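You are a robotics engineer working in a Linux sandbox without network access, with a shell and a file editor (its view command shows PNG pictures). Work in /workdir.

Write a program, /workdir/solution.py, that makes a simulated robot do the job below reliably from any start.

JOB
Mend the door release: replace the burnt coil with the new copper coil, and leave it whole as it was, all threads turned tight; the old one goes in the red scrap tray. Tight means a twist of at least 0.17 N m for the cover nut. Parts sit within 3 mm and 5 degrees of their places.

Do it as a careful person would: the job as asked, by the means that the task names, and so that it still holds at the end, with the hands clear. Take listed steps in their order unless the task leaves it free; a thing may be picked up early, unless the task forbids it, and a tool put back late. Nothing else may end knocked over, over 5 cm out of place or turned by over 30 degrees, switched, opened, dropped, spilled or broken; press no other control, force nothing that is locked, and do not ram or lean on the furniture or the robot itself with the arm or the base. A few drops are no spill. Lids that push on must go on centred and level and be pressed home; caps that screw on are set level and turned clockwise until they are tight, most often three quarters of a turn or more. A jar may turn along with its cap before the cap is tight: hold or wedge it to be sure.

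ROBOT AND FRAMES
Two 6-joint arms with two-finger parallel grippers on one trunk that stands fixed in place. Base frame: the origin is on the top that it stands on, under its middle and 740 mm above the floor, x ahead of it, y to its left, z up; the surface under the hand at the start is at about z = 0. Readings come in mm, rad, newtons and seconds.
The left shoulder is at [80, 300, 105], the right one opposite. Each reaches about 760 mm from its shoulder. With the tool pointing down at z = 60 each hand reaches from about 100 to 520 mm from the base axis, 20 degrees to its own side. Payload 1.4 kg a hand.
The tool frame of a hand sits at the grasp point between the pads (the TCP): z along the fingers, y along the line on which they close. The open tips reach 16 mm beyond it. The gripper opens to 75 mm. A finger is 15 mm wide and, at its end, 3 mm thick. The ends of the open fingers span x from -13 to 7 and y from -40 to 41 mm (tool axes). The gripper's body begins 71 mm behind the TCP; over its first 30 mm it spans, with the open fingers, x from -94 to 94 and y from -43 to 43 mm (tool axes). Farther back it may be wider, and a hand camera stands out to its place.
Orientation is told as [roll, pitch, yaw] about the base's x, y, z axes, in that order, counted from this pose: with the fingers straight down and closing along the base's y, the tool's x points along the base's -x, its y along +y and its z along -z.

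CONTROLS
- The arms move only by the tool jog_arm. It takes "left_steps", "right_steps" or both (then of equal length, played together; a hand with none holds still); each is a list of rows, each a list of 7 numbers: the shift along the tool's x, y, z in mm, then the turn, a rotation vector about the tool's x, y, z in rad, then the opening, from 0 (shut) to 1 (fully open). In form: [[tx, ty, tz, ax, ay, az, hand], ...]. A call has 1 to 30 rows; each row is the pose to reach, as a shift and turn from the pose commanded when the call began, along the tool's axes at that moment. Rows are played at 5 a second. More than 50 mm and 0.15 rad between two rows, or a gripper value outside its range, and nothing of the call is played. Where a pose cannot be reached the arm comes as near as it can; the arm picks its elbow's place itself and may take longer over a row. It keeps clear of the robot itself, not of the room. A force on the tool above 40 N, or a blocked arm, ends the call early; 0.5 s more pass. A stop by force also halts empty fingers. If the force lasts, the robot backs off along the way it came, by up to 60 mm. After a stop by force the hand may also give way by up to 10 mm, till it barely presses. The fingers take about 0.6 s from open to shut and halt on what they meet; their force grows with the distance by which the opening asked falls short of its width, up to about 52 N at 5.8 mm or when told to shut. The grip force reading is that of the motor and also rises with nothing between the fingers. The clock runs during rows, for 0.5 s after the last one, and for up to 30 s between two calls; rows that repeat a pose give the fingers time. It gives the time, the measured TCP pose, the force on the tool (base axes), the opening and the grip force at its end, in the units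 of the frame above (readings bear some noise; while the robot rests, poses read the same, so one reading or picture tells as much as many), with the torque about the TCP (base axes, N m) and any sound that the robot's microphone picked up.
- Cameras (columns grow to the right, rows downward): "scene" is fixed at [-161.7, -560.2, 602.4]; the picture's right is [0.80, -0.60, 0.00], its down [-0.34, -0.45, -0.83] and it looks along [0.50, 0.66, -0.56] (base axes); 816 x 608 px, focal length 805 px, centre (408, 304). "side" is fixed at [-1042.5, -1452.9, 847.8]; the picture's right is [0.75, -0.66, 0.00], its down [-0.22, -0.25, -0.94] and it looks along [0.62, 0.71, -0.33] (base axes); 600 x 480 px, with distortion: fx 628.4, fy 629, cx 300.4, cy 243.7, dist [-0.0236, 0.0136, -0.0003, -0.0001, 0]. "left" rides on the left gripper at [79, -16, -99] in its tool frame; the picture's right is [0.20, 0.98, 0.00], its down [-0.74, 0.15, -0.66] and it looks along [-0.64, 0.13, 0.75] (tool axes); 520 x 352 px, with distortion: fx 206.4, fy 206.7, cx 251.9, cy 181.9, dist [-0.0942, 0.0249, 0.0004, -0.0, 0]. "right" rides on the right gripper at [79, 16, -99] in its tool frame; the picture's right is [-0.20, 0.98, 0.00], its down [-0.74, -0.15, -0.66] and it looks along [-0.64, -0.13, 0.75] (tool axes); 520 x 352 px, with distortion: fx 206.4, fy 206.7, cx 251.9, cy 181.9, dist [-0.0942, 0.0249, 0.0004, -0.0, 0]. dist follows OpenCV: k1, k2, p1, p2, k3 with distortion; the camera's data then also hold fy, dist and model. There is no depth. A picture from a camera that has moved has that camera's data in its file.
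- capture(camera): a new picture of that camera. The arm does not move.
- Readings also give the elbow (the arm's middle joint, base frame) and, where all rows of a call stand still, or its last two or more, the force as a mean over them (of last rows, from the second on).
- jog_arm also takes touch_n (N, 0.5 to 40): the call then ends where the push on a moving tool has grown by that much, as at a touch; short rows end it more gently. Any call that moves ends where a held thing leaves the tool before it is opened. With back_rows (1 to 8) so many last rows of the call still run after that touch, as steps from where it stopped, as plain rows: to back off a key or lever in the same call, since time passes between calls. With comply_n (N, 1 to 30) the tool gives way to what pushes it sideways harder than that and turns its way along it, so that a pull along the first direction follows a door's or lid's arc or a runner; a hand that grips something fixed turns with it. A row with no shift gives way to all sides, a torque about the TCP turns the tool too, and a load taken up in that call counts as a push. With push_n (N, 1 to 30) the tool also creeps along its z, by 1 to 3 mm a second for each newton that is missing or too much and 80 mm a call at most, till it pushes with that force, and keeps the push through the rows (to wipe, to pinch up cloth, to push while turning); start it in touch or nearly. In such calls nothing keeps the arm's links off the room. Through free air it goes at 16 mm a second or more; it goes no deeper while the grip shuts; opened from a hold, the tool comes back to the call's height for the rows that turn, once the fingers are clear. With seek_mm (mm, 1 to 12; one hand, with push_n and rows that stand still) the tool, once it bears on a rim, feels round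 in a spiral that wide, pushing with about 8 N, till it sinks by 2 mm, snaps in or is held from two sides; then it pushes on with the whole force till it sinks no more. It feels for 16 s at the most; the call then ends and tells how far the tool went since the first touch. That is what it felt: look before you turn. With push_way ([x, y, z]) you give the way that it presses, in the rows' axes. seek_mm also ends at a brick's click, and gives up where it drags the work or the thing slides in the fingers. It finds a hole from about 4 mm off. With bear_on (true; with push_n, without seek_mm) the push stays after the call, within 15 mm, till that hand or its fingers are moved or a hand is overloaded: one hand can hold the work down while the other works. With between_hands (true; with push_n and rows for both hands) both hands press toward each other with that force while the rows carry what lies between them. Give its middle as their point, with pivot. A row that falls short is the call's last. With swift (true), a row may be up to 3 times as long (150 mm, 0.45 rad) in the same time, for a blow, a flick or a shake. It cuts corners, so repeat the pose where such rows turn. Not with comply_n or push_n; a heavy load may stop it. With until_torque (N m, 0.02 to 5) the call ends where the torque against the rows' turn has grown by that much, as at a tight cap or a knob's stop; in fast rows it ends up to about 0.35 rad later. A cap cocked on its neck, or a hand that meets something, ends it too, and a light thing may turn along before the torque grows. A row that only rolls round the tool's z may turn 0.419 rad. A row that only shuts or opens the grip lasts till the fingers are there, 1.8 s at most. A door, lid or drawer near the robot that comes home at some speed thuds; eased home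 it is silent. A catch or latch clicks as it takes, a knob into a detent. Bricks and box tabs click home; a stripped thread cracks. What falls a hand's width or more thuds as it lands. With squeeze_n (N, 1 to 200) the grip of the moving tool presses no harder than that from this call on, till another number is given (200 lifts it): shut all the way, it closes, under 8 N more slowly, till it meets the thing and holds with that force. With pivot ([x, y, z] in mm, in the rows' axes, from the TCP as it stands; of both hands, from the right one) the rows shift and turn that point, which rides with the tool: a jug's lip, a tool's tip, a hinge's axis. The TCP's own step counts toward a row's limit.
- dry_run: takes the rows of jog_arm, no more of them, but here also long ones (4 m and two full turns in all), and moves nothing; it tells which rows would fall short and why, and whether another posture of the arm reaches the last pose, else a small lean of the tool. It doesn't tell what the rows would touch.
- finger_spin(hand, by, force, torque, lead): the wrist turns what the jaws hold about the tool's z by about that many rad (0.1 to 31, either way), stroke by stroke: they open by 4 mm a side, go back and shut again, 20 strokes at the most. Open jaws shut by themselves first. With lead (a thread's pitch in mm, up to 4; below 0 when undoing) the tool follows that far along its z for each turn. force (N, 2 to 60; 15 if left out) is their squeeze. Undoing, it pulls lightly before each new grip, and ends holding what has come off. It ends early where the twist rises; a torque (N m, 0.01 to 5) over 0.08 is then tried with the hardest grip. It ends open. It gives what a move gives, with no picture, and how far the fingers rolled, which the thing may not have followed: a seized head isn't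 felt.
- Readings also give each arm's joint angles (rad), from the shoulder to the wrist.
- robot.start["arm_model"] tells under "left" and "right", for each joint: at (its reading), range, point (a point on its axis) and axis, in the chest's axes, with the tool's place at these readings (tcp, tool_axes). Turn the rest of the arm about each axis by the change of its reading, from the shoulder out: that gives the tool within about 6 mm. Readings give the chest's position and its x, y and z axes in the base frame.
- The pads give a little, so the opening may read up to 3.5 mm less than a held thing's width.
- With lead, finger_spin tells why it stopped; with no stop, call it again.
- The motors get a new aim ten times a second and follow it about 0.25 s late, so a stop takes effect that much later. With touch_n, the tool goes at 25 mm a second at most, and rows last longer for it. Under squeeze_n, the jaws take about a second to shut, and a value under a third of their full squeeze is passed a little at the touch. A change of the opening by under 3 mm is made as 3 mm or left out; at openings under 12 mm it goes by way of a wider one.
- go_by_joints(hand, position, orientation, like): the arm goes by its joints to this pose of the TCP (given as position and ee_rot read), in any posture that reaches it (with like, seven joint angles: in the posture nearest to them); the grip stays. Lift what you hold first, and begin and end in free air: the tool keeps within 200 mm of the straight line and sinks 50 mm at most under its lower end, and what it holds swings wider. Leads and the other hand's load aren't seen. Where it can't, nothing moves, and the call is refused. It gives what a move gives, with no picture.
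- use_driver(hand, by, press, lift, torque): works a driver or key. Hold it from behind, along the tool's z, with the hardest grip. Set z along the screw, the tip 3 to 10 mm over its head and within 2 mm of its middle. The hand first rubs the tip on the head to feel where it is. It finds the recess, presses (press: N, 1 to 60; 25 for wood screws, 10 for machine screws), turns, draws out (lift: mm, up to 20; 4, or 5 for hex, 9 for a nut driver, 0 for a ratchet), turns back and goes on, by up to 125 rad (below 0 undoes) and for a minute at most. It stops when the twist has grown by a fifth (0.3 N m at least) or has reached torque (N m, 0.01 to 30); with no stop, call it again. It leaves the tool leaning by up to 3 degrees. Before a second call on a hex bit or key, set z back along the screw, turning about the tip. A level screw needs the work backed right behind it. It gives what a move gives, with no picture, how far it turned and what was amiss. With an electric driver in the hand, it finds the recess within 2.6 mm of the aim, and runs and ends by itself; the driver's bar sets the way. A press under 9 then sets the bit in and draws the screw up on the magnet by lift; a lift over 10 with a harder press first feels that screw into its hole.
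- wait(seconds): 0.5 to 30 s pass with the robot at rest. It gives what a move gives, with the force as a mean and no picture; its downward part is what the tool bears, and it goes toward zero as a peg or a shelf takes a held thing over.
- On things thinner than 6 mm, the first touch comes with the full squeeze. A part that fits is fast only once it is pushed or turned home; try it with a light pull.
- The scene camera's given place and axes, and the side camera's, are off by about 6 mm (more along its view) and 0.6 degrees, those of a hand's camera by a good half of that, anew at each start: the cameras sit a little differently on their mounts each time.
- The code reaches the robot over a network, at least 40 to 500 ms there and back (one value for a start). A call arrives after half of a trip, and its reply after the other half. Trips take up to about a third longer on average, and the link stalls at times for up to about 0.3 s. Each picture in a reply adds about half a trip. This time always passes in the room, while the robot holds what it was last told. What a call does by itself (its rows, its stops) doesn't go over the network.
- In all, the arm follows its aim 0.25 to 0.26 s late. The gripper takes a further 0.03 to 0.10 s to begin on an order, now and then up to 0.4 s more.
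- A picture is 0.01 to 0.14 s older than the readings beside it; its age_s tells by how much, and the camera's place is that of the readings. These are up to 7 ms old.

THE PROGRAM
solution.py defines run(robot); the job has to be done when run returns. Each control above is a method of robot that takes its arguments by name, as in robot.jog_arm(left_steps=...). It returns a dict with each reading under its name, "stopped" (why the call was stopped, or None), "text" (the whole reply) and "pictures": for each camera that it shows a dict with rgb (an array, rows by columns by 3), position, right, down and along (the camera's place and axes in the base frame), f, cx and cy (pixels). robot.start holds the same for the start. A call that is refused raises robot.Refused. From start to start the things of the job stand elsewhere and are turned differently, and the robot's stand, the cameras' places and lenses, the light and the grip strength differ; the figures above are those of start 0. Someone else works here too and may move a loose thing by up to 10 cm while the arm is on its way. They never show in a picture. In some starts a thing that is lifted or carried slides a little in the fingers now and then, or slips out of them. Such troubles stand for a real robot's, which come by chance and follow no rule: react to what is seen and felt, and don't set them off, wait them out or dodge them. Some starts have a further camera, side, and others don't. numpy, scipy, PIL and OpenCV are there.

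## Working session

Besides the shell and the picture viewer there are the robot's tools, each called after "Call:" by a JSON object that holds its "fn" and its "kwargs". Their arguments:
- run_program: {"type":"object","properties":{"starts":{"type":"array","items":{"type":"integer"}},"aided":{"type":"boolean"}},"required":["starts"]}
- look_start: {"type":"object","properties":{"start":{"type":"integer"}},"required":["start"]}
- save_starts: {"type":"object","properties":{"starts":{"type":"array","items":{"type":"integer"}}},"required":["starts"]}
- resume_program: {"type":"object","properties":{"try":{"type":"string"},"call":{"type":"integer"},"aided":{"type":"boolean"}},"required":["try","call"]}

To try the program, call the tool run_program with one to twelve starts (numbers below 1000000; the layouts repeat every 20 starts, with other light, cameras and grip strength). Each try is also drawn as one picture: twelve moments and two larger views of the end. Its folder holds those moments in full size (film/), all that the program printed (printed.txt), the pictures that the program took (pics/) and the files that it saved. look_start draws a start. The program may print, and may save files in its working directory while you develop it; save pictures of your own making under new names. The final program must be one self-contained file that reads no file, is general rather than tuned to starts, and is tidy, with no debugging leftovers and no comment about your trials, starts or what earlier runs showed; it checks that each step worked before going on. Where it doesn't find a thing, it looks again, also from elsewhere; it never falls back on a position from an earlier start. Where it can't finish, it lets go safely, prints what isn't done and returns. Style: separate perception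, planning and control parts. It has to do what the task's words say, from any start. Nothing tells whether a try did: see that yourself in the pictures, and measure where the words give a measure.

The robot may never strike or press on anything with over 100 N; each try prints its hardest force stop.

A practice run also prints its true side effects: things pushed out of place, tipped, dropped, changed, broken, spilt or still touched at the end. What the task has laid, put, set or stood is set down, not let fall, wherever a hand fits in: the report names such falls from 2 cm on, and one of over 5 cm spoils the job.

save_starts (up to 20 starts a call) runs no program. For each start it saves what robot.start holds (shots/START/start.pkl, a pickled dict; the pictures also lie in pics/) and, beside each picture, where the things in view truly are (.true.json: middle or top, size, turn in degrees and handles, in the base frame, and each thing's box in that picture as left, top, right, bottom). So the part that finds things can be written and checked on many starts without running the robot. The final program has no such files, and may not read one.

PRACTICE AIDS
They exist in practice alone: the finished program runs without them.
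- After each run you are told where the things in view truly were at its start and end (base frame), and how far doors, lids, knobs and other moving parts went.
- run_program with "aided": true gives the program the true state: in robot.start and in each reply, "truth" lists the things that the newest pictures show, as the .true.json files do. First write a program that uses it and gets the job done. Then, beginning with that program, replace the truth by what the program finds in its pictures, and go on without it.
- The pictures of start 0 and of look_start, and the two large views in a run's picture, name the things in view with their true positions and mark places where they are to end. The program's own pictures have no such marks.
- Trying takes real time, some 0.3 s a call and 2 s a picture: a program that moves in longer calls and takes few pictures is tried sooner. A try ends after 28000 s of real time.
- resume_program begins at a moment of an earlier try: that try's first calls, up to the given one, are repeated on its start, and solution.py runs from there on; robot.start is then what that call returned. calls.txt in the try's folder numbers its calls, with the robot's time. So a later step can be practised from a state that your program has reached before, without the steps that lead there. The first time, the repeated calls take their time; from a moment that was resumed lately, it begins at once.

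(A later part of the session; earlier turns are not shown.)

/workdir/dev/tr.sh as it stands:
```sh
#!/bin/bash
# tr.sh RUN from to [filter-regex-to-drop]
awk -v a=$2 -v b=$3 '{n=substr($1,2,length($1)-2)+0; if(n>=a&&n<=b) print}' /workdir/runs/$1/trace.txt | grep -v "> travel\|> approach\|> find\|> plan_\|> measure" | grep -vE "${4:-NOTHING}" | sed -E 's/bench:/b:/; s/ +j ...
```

```bash
cd /workdir; cat src/6_job.py; cat build.sh; cat dev/inc.sh dev/ts.sh
```

```text
# ------------------------------------------------------------------------------------------------
# The job
# ------------------------------------------------------------------------------------------------

TIGHT_TORQUE = 0.23


class Job:
    """The steps of the repair. Each checks its result and can be taken up again after a setback."""

    def __init__(self, robot):
        self.robot, self.world = robot, World()
        self.arms = [Arm(robot, side) for side in ('left', 'right')]
        self.active = None
        self.turns = {nut: 0.0 for nut in self.world.nuts}

    def steps(self):
        world = self.world
        scrap = ('put the burnt coil in the scrap tray', self.scrap, world.burnt)
        return [*((f'find the release with the {arm.side} hand', self.survey, arm) for arm in self.arms),
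                *((f'find the {part.name}', self.find, part) for part in (world.tray, world.coil)),
                *(('take a cover nut off', self.remove_nut, nut) for nut in world.nuts),
                *((f'take the {part.name} off', self.set_aside, part)
                  for part in (world.cover, world.bar)),
                scrap,
                *((f'fit the {part.name}', self.install, part)
                  for part in (world.coil, world.bar, world.cover)),
                *(('screw a cover nut on tight', self.fasten_nut, nut) for nut in world.nuts),
                ('see that the burnt coil is still in the tray', *scrap[1:])]

    def persist(self, step, subject, attempts=10):
        for attempt in range(attempts):
            try:
                if attempt:
                    self.recover()
                    self.tidy()
                return step(subject)
            except Setback as setback:
                print(f'Trying again: {setback}.')
        raise Unfinished('it went wrong too often')

    def recover(self):
        """Writes off a part that has left the hand, and lifts the hand clear."""
        arm = self.active
        if arm.has_dropped:
            arm.held.lose(arm.pose @ arm.held.pose)
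            arm.held = None
        if not arm.held and arm.jaws == 0:
            arm.let_go()
        self.travel(arm, arm.pose)

    def tidy(self):
        """Empties the hands, finds what has gone astray and clears it off the release."""
        for part in self.world.held():
            self.park(part)
            part.lose(part.pose)
        for part in self.world.parts:
            if part.pose is not None:
                self.find(part)
        for part in self.world.parts:
            if in_the_way(part):
                self.set_aside(part)

    # Moving and looking

    def use(self, arm):
        for other in self.arms:
            if other is not arm and not other.resting:
                self.rest(other)
        self.active, arm.resting = arm, False

    def rest(self, arm):
        self.active = arm
        self.travel(arm, self.own_side(arm, 270, 330, 150), 75)
        arm.resting = True

    @staticmethod
    def own_side(arm, x, y, z):
        """A level pose given in the robot's frame, with y toward the arm's own side."""
        return inverse(arm.eye.bench) @ level(x, y if arm.side == 'left' else -y, z)

    def travel(self, arm, goal, jaws=None):
        jaws = arm.jaws if jaws is None else jaws
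        if arm.eye.bench_found:
            route = plan_route(self.world, arm, goal, max(jaws, arm.opening))
        else:
            route = between(arm, arm.pose, goal, 22)[1:]
        arm.follow(route, jaws)

    def look(self, arm, *wanted):
        """Takes a picture and updates the hand and the things in it. Returns it with their fits.

        A loose part that has moved, or a `wanted` one that is not to be seen, is a setback.
        """
        picture = arm.capture()
        layers = arm.eye.observe(picture, arm.q, arm.opening, self.world)
        if layers is None:
            raise Setback(f'the {arm.side} hand does not make out the bench')
        for part in self.world.standing():
            layer, before = layers[part], part.centre
            least = GOOD_FIT if part in wanted else POOR_FIT * (layer.sought > 20)
            if part.place == 'loose' and layer.quality < least:
                if part in wanted:
                    part.lose(part.pose)
                if tilt(part.pose) < 0.01:
                    self.spot(arm, picture, part, before, 150)
                if part.place == 'unknown' or np.linalg.norm(part.centre - before) > 6:
                    raise Setback(f'the {part.name} is not where it was')
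        return picture, layers

    def look_from(self, arm, frame, *wanted):
        self.use(arm)
        self.travel(arm, frame, 75)
        return self.look(arm, *wanted)[0]

    def survey(self, arm):
        self.use(arm)
        arm.eye.forget_bench()
        for x, y in ((265, 30), (230, 90), (290, -20)):
            self.travel(arm, self.own_side(arm, x, y, 165), 75)
            picture = arm.capture()
            if (arm.eye.calibrate(picture, arm.opening)
                    and arm.eye.find_bench(picture, arm.q, arm.opening, self.world)):
                break
        else:
            raise Unfinished('the release is not to be seen')
        for part in (self.world.tray, self.world.coil):
            if part.place == 'unknown':
                self.spot(arm, picture, part, np.zeros(2), np.inf)
        nearer = arm.shoulder[:2] * max(0, 1 - 380 / np.linalg.norm(arm.shoulder[:2]))
        for yaw in (-0.9, 0.9):
            self.look_from(arm, level(*nearer, 125, arm.azimuth(np.eye(4)) + yaw))

    def view(self, arm, picture, part):
        return arm.eye.view(picture, arm.q, arm.opening, self.world, part)

    def spot(self, arm, picture, part, around, reach):
        """Searches one picture for a part that stands on its foot."""
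        sighting = locate_upright(self.view(arm, picture, part), part, search_places(around, reach))
        if sighting and sighting.sure:
            part.lay(part.same_way_round(sighting.pose), doubt=3)

    def find(self, part):
        """Looks from one place after another for a part whose whereabouts are unknown."""
        if part.place != 'unknown':
            return
        for spot in plan_lookouts(part):
            arm, frame = plan_view(self.arms, (*spot, 135))
            picture = self.look_from(arm, frame)
            if part.pose is None or part is self.world.tray:
                self.spot(arm, picture, part, spot, np.inf)
            else:
                self.seek_fallen(arm, self.view(arm, picture, part), part, spot)
            if part.place != 'unknown':
                return
        raise Unfinished(f'the {part.name} is nowhere to be seen')

    def seek_fallen(self, arm, far, part, spot):
        """Searches a view for a part that may lie in any way, and looks again from near by."""
        terrain, last = Terrain(self.world, arm, part), part.pose
        sighting = locate([far], part, search_places(spot, 150), terrain)
        if not sighting or sighting.quality < POOR_FIT or sighting.evidence < 10:
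            return
        part.lay(sighting.pose, sighting.flat, doubt=4)
        centre, yaw = part.centre, heading(arm.pose)
        try:
            arm, closer = plan_view(self.arms, centre + [0, 0, 50], (yaw - 1, yaw + 1))
            near = self.view(arm, self.look_from(arm, closer), part)
        finally:
            part.lose(last)
        sighting = locate([near, far], part, search_places(centre, 45), terrain, [sighting.pose])
        if sighting.sure:
            part.lay(part.same_way_round(sighting.pose), sighting.flat)

    def settle(self, arm, part, goal, points, tolerance):
        """Approaches `goal()` till the pictures show the hand's `points` where they belong."""
        for attempt in range(8):
            arm.approach(goal(), points().mean(0))
            self.look(arm, part)
            miss = transform(arm.pose, points()) - transform(goal(), points())
            if (np.linalg.norm(miss[:, :2], axis=1).max() < tolerance + 0.22 * attempt
                    and abs(miss[:, 2].mean()) < 2.2 + 0.2 * attempt):
                return
            if attempt and miss[:, 2].mean() > 8:
                break
        raise Setback(f'the {arm.side} hand does not settle at the {part.name}')

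    # Taking and placing

    def pick(self, part, arm, grip, opening):
        self.use(arm)
        self.travel(arm, part.pose @ grip, opening)
        self.look(arm, part)
        pads = np.array([[-20.0, 0, 0], [20.0, 0, 0]])
        part.failed_grips.append((arm, part.pose @ grip))
        self.settle(arm, part, lambda: part.pose @ grip, lambda: pads, 2.0)
        self.shut(arm, part)
        part.failed_grips.clear()
        self.take_over(arm, part, inverse(arm.pose) @ part.pose)
        self.travel(arm, arm.pose)
        self.look(arm)

    @staticmethod
    def shut(arm, part):
        arm.set_jaws(0, part.squeeze)
        arm.grasp = arm.opening
        if not -4 < arm.opening - part.width(inverse(part.pose) @ arm.pose) < 3:
            if part.place == 'loose':
                part.lose(part.pose)
            raise Setback(f'the jaws do not have the {part.name} squarely')

    @staticmethod
    def take_over(arm, part, frame):
        """Notes a part as held at about `frame`; the jaws have centred and squared it."""
        frame = part.squared(frame, np.array([0.0, 1, 0]))
        frame = level(y=-transform(frame, part.middle)[1]) @ frame
        part.believe('held', frame, in_axes(frame, variance(1.5, 0.4, 0.8, 0.012, 0.02, 0.012)),
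                     in_axes(frame, variance(0.3, 0.05, 0.2, 0.002, 0.005, 0.002)), arm)
        arm.held = part

    def fetch(self, part, targets, arms=None):
        """Gets a part into a hand that can take it to one of `targets()`, setting it down on the way
        to right it or to change hands if need be. Returns that arm and the best target."""
        arms = arms or self.arms
        for _ in range(7):
            self.find(part)
            cost, *choice = plan_pick(self.world, arms, part, targets())
            if cost > MOST_STRAIN:
                _, *choice = plan_pick(self.world, self.arms, part)
            self.pick(part, *choice)
            arm = part.holder
            cost, target = min(((grip_strain(self.world, arm, part, target, inverse(part.pose)), target)
                                for target in targets()), key=lambda option: option[0])
            if arm in arms and cost < MOST_STRAIN and well_held(part):
                return arm, target
            handing_over = well_held(part) and cost >= MOST_STRAIN
            self.park(part, [other for other in arms if other is not arm or not handing_over])
        raise Unfinished(f'neither hand can take the {part.name} to its place')

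    def park(self, part, takers=()):
        arm = part.holder
        target = plan_parking(self.world, arm, part, takers)
        self.travel(arm, target @ inverse(part.pose))
        self.look(arm)
        self.put_down(arm, part, target)

    def put_down(self, arm, part, target):
        """Lowers the held part till it touches at `target`, lets go and sees where it is.

        If the target is tilted, the part tips over on to its next face."""
        arm.line(raised(target, 8) @ inverse(part.pose))
        arm.press(13)
        self.look(arm)
        frame, flat = arm.pose @ part.pose, tilt(target) < 0.1
        part.lay(part.resting(frame, target[2, 3]) if flat else frame, flat)
        arm.let_go()
        self.travel(arm, arm.pose)
        if flat:
            self.look(arm, part)
        else:
            part.lose(part.pose)
            self.find(part)

    def insert(self, arm, part, target):
        """Brings the held part over its seat and pushes till it has passed the studs' ends or the
        pocket's rim, feeling about if it does not."""
        reach = min(part.extent[0] / 2, STUD_Y) * (not part.is_round)
        keys = np.array([[-reach, 0, 0], [reach, 0, 0]]) + [0, 0, 38.0 * (part is self.world.cover)]
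        self.travel(arm, raised(target, part.hover) @ inverse(part.pose))
        self.look(arm)
        for radius in (2.2, 3.0, 3.0, 4.0):
            if not well_held(part):
                raise Setback(f'the {part.name} has slid in the fingers')
            self.settle(arm, part, lambda: raised(target, part.hover) @ inverse(part.pose),
                        lambda: transform(part.pose, keys), 0.9)
            arm.press(self.height(arm, part) - part.catch + 7)
            self.look(arm)
            if self.height(arm, part) > part.catch - 2:
                arm.rub(raised(target, part.catch - 5) @ inverse(part.pose), radius)
                self.look(arm)
            if self.height(arm, part) < part.catch - 2:
                return
        raise Setback(f'the {part.name} does not go in')

    @staticmethod
    def height(arm, part):
        """How far above its seat the held part is."""
        return (arm.pose @ part.pose)[2, 3] - part.seat[2, 3]

    # Steps

    def set_aside(self, part):
        if part.place == 'mounted' or in_the_way(part):
            self.pick(part, *plan_pick(self.world, self.arms, part)[1:])
            self.park(part)

    def scrap(self, part):
        tray = self.world.tray
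        if self.world.in_tray(part):
            self.look_from(*plan_view(self.arms, tray.centre + [0, 0, 60]), tray, part)
        else:
            arm, target = self.fetch(part, lambda: [tray.pose @ level(z=TRAY_FLOOR, yaw=yaw)
                                                    for yaw in np.arange(4) * np.pi / 2])
            inside = inverse(tray.pose) @ target
            self.travel(arm, target @ inverse(part.pose))
            self.look(arm, tray)
            self.put_down(arm, part, tray.pose @ inside)
        if not self.world.in_tray(part):
            raise Setback('the burnt coil is not in the tray')

    def install(self, part):
        arm, target = self.fetch(part, lambda: [part.seat @ level(yaw=turn) for turn in part.turns])
        self.insert(arm, part, target)
        for extra in (5, 10, 16):
            arm.press(self.height(arm, part) + extra)
            self.look(arm)
            if self.height(arm, part) < 2:
                break
        least = SURE_FIT if self.height(arm, part) < 3 else 0.7
        part.mount()
        arm.let_go()
        self.travel(arm, arm.pose)
        if self.look(arm)[1][part].quality < least:
            part.lose(part.pose)
            raise Setback(f'the {part.name} is not down on its seat')

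    # Nuts

    def grip_nut(self, arm, nut, yaw):
        """Turns the open hand back round a nut on its stud, centres it there and shuts it."""
        def goal():
            return level(*nut.pose[:3, 3] + [0, 0, nut.grip], yaw)

        if np.linalg.norm(arm.pose[:3, 3] - goal()[:3, 3]) > 10:
            self.travel(arm, goal(), nut.extent[1] + JAW_ROOM)
        else:
            arm.line(goal())
        self.look(arm)
        if (np.abs(arm.pose[:3, 3] - goal()[:3, 3]) > 2.5).any():
            self.settle(arm, nut, goal, lambda: np.zeros((1, 3)), 2.5)
        self.shut(arm, nut)

    def turn_nut(self, arm, nut, angle, step=0.12, sink=0.0, **options):
        """Turns the gripped nut, anticlockwise if positive. Returns whether a torque stopped it."""
        start, count = arm.pose, int(abs(angle) / step) + 1
        stopped = arm.work([level(*nut.pose[:2, 3], start[2, 3] - sink + PITCH * turn / (2 * np.pi),
                                  heading(start) + turn)
                            for turn in np.linspace(0, angle, count + 1)[1:]], **options)
        turned = (angle + wrap(heading(arm.pose) - heading(start) - angle)) / (2 * np.pi)
        self.turns[nut] += turned
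        nut.pose = raised(nut.pose, PITCH * turned)
        return stopped

    @staticmethod
    def comes_away(arm):
        """Pulls lightly on the gripped nut. Returns whether it is off its thread."""
        start = arm.pose
        arm.work([raised(start, 4.5), raised(start, 9)])
        return arm.pose[2, 3] - start[2, 3] > 5

    def remove_nut(self, nut):
        if nut.place != 'mounted':
            return
        arm, low, high = plan_turning(self.arms, nut)
        self.use(arm)
        while self.turns[nut] < 14:
            self.grip_nut(arm, nut, low)
            in_hand = level(z=(inverse(arm.pose) @ nut.pose)[2, 3])
            self.turn_nut(arm, nut, high - low)
            if self.turns[nut] > 4 and self.comes_away(arm):
                self.take_over(arm, nut, in_hand)
                self.park(nut)
                return
            arm.let_go()
        raise Unfinished('a cover nut does not come off')

    def start_nut(self, arm, nut, low):
        """Sets a nut on its stud and turns it till its thread holds."""
        arm, target = self.fetch(nut, lambda: [nut.seat @ level(yaw=turn) for turn in nut.turns], [arm])
        self.insert(arm, nut, target)
        in_hand, before = nut.pose, self.turns[nut]
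        nut.mount(self.height(arm, nut))
        arm.held = None
        self.turn_nut(arm, nut, -((heading(arm.pose) - low) % (2 * np.pi)), sink=4)
        if self.comes_away(arm):
            self.turns[nut] = before
            self.take_over(arm, nut, in_hand)
            raise Setback('the nut has not caught its thread')
        arm.let_go()

    def fasten_nut(self, nut):
        arm, low, high = plan_turning(self.arms, nut)
        if nut.place != 'mounted':
            self.start_nut(arm, nut, low)
        self.use(arm)
        stops = 0
        while stops < 2:
            if self.turns[nut] < -4:
                raise Unfinished('a cover nut does not get tight')
            free_run = 2 * np.pi * (self.turns[nut] - 0.8)
            span = min(high - low, max(free_run, 1.3))
            self.grip_nut(arm, nut, high)
            stopped = self.turn_nut(arm, nut, -span, 0.12 if free_run > 1.3 else 0.05,
                                    until_torque=TIGHT_TORQUE)
            arm.let_go()
            stops = stops + 1 if stopped else 0
        self.travel(arm, arm.pose)
        self.look(arm)
        if nut.pose[2, 3] > nut.seat[2, 3] + 3 and self.turns[nut] > 2:
            self.remove_nut(nut)
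            raise Setback('a cover nut has jammed above the cover')

    def withdraw(self):
        """Sets down what a hand still holds and takes both hands away."""
        for arm in self.arms:
            for _ in range(3):
                try:
                    if not arm.resting:
                        self.active = arm
                        self.recover()
                        if arm.held:
                            self.park(arm.held)
                        self.rest(arm)
                except (Setback, Unfinished, self.robot.Refused) as trouble:
                    print(f'While withdrawing: {trouble}.')


def run(robot):
    job = Job(robot)
    steps = job.steps()
    for number, (name, step, subject) in enumerate(steps):
        try:
            job.persist(step, subject)
        except (Unfinished, robot.Refused) as trouble:
            print(f'Stopped: {trouble}. Not done: ' + '; '.join(left[0] for left in steps[number:]))
            break
        print(f'Done: {name}.')
    job.withdraw()
#!/bin/bash
cd /workdir; cat src/[1-6]_*.py > dev/core.py; python -c "import sys; sys.path.insert(0,'dev'); import core"
#!/bin/bash
# inc.sh RUNPREFIX : list incidents
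for r in /workdir/runs/$1*; do echo "== $(basename $r): $(grep CHECKPOINT $r/trace.txt | awk '{printf "%s@%s ",$4,$6}')"; grep -E "RAISED|LOOK FAILED|REFUSED|Traceback" $r/trace.txt | awk '{if($1!=p)print; p=$1}' | cut -c1-110; done
#!/bin/bash
F="run \(|> settle|> press|< measure|< .*RAISED.*XXXX|> recover|(left|right) [0-9]+  w [0-9.]+ F.*Mz -?[0-9.]+ $"; S='s/ (nutA|nutB|cover|bar|tray|coil|burnt):[0-9.]+\/[0-9]+( |$)/ /g; s/ (nutA|nutB|cover|bar|tray|coil|burnt):[0-9.]+\/[0-9]+( |$)/ /g; s/jump \([^)]*\)//'
W=400 /workdir/dev/tr.sh $1 $2 $3 "$F|${4:-NOTHING}" | sed -E "$S" | cut -c1-${C:-190}
```

```bash
cd /workdir; ./build.sh; cat dev/t30.py; cat dev/t41.py; ls runs | tail -30
```

```text
import sys,glob; sys.path.insert(0,'/workdir/dev')
from wrap import *
for r in sorted(glob.glob('/workdir/runs/%s*'%sys.argv[1]))[int(sys.argv[2])::2]:
    fs=sorted(glob.glob(r+'/look_*.pkl')); out=r[-2:]
    for x in (fs[0],fs[3]):
        e,pic,q,op,w=replay(x); B=e.bench.copy(); e.forget_bench(); w.tray.lose(None); w.coil.lose(None); t0=time.time()
        ok=e.find_bench(pic,q,op,w); out+=' | %s d%.1f %.0fs'%(ok,np.linalg.norm((e.bench-B)[:2,3]),time.time()-t0)
        for k,p in (('tray',w.tray),('coil',w.coil)):
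            t0=time.time(); v=e.view(pic,q,op,w,p); s=core.locate_upright(v,p,core.search_places(np.zeros(2),np.inf))
            if s is None: out+=' %s:-'%k
            else:
                F=s.pose; t=truth_of(k,mid(p,F)); out+=' %s:%.2f/%.0f e%.1f'%(k,s.quality,s.evidence,np.linalg.norm((mid(p,F)-np.array(t['centre'])+S.origin)[:2]) if t else -1)
            out+=' %.0fs'%(time.time()-t0)
    print(out,flush=True)
# spot test: loose parts, removed from the world, sought within 150 mm
import sys,glob; sys.path.insert(0,'/workdir/dev')
from wrap import *
rng=np.random.default_rng(int(sys.argv[2]))
for r in sorted(glob.glob('/workdir/runs/%s*'%sys.argv[1]))[int(sys.argv[2])::2]:
    fs=sorted(glob.glob(r+'/look_*.pkl'))[20:]
    for x in rng.choice(fs,int(sys.argv[3]),replace=False):
        e,pic,q,op,w=replay(x); L=e.observe(pic,q,op,w)
        if L is None: continue
        for k,p in zip(KEY,w.parts):
            if p.place!='loose' or k in('tray',) or L[p].sought<(3 if k.startswith('nut') else 8): continue
            t0=time.time(); v=e.view(pic,q,op,w,p); s=core.locate_upright(v,p,core.search_places(p.centre,150))
            t=truth_of(k,p.centre); err=-1
            if s and t: err=np.linalg.norm((mid(p,s.pose)-np.array(t['centre'])+S.origin)[:2])
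            print(r[-2:],x[-8:-4],k,'track %.2f/%d'%(L[p].quality,L[p].sought),'spot',s and '%.2f ev%.0f e%.1f'%(s.quality,s.evidence,err),'%.0fs'%(time.time()-t0),'BAD' if s and s.quality>.55 and err>4 else 'miss' if not s or s.quality<=.55 else '',flush=True)
015_start4
016_start4
017_start4
018_start4
019_start4
020_start4
021_start0
022_start0
023_start22
023_start28
023_start30
023_start33
024_start21
024_start22
024_start23
024_start25
024_start27
024_start28
024_start29
024_start30
024_start32
024_start33
024_start36
024_start38
025_start40
025_start44
025_start46
025_start51
025_start52
025_start53
```

```bash
cd /workdir; export OMP_NUM_THREADS=1; (python3 dev/t30.py 02[45] 0 > /tmp/a0.txt 2>&1 & python3 dev/t30.py 02[45] 1 > /tmp/a1.txt 2>&1; wait); cat /tmp/a0.txt /tmp/a1.txt
```

```text
21 | True d20.4 10s tray:0.67/463 e6.5 7s coil:0.79/41 e1.4 3s | True d20.4 10s tray:0.78/353 e1.2 8s coil:0.27/4 e498.6 2s
23 | True d16.8 10s tray:0.79/233 e1.5 5s coil:0.31/13 e421.8 3s | True d1.0 9s tray:0.86/286 e0.9 8s coil:0.78/31 e0.7 3s
27 | True d14.4 9s tray:0.08/-83 e681.8 4s coil:0.78/37 e1.0 2s | True d31.2 9s tray:0.94/258 e2.3 7s coil:0.82/68 e1.6 3s
29 | True d13.9 8s tray:0.90/198 e2.3 5s coil:0.33/7 e507.0 3s | True d14.1 8s tray:0.98/203 e1.5 10s coil:0.84/37 e1.7 4s
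32 | True d35.5 10s tray:0.00/-110 e652.9 4s coil:0.70/44 e0.7 2s | True d5.2 11s tray:0.83/208 e1.6 6s coil:0.73/59 e1.4 3s
36 | True d17.8 10s tray:0.89/288 e1.6 8s coil:0.29/13 e370.6 4s | True d9.8 11s tray:0.96/222 e0.8 9s coil:0.26/3 e345.3 3s
40 | True d22.4 10s tray:0.86/242 e1.8 6s coil:0.68/27 e3.9 4s | True d7.8 11s tray:0.91/198 e1.1 10s coil:0.32/-0 e611.7 4s
46 | True d16.4 11s tray:0.92/287 e1.9 9s coil:0.86/39 e1.8 4s | True d9.5 10s tray:0.93/206 e1.1 9s coil:0.48/4 e574.6 4s
52 | True d31.0 9s tray:0.01/-115 e652.4 3s coil:0.76/48 e0.8 2s | True d4.7 10s tray:0.81/204 e1.6 6s coil:0.74/65 e1.3 3s
22 | True d19.2 9s tray:0.63/532 e6.6 7s coil:0.59/25 e1.9 3s | True d14.8 10s tray:0.86/403 e1.3 7s coil:0.36/15 e504.0 2s
25 | True d18.2 9s tray:0.88/260 e1.8 7s coil:0.32/6 e420.1 3s | True d18.3 9s tray:0.96/237 e1.5 8s coil:0.75/17 e1.1 4s
28 | True d4.4 9s tray:0.75/360 e1.4 7s coil:0.66/24 e2.7 3s | True d18.6 9s tray:0.84/273 e1.2 7s coil:0.32/3 e541.4 3s
30 | True d25.9 8s tray:0.85/295 e1.0 8s coil:0.40/5 e485.6 4s | True d27.9 10s tray:0.82/193 e1.2 9s coil:0.73/23 e1.2 4s
33 | True d3.0 10s tray:- 4s coil:0.78/24 e4.8 3s | True d24.6 9s tray:0.94/222 e2.7 9s coil:0.76/22 e4.8 4s
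38 | True d11.1 11s tray:0.80/376 e1.3 9s coil:0.81/52 e1.0 4s | True d26.0 10s tray:0.85/294 e1.3 9s coil:0.28/3 e472.3 3s
44 | True d9.6 10s tray:0.82/381 e1.3 9s coil:0.28/5 e391.1 4s | True d10.2 11s tray:0.81/243 e1.3 9s coil:0.77/28 e1.0 3s
51 | True d14.6 10s tray:0.80/358 e1.4 9s coil:0.77/30 e1.3 4s | True d36.1 10s tray:0.81/279 e1.2 9s coil:0.56/20 e2.5 3s
53 | True d2.1 9s tray:- 4s coil:0.73/22 e4.2 3s | True d9.9 7s tray:0.86/71 e2.2 8s coil:0.37/7 e309.1 3s
```

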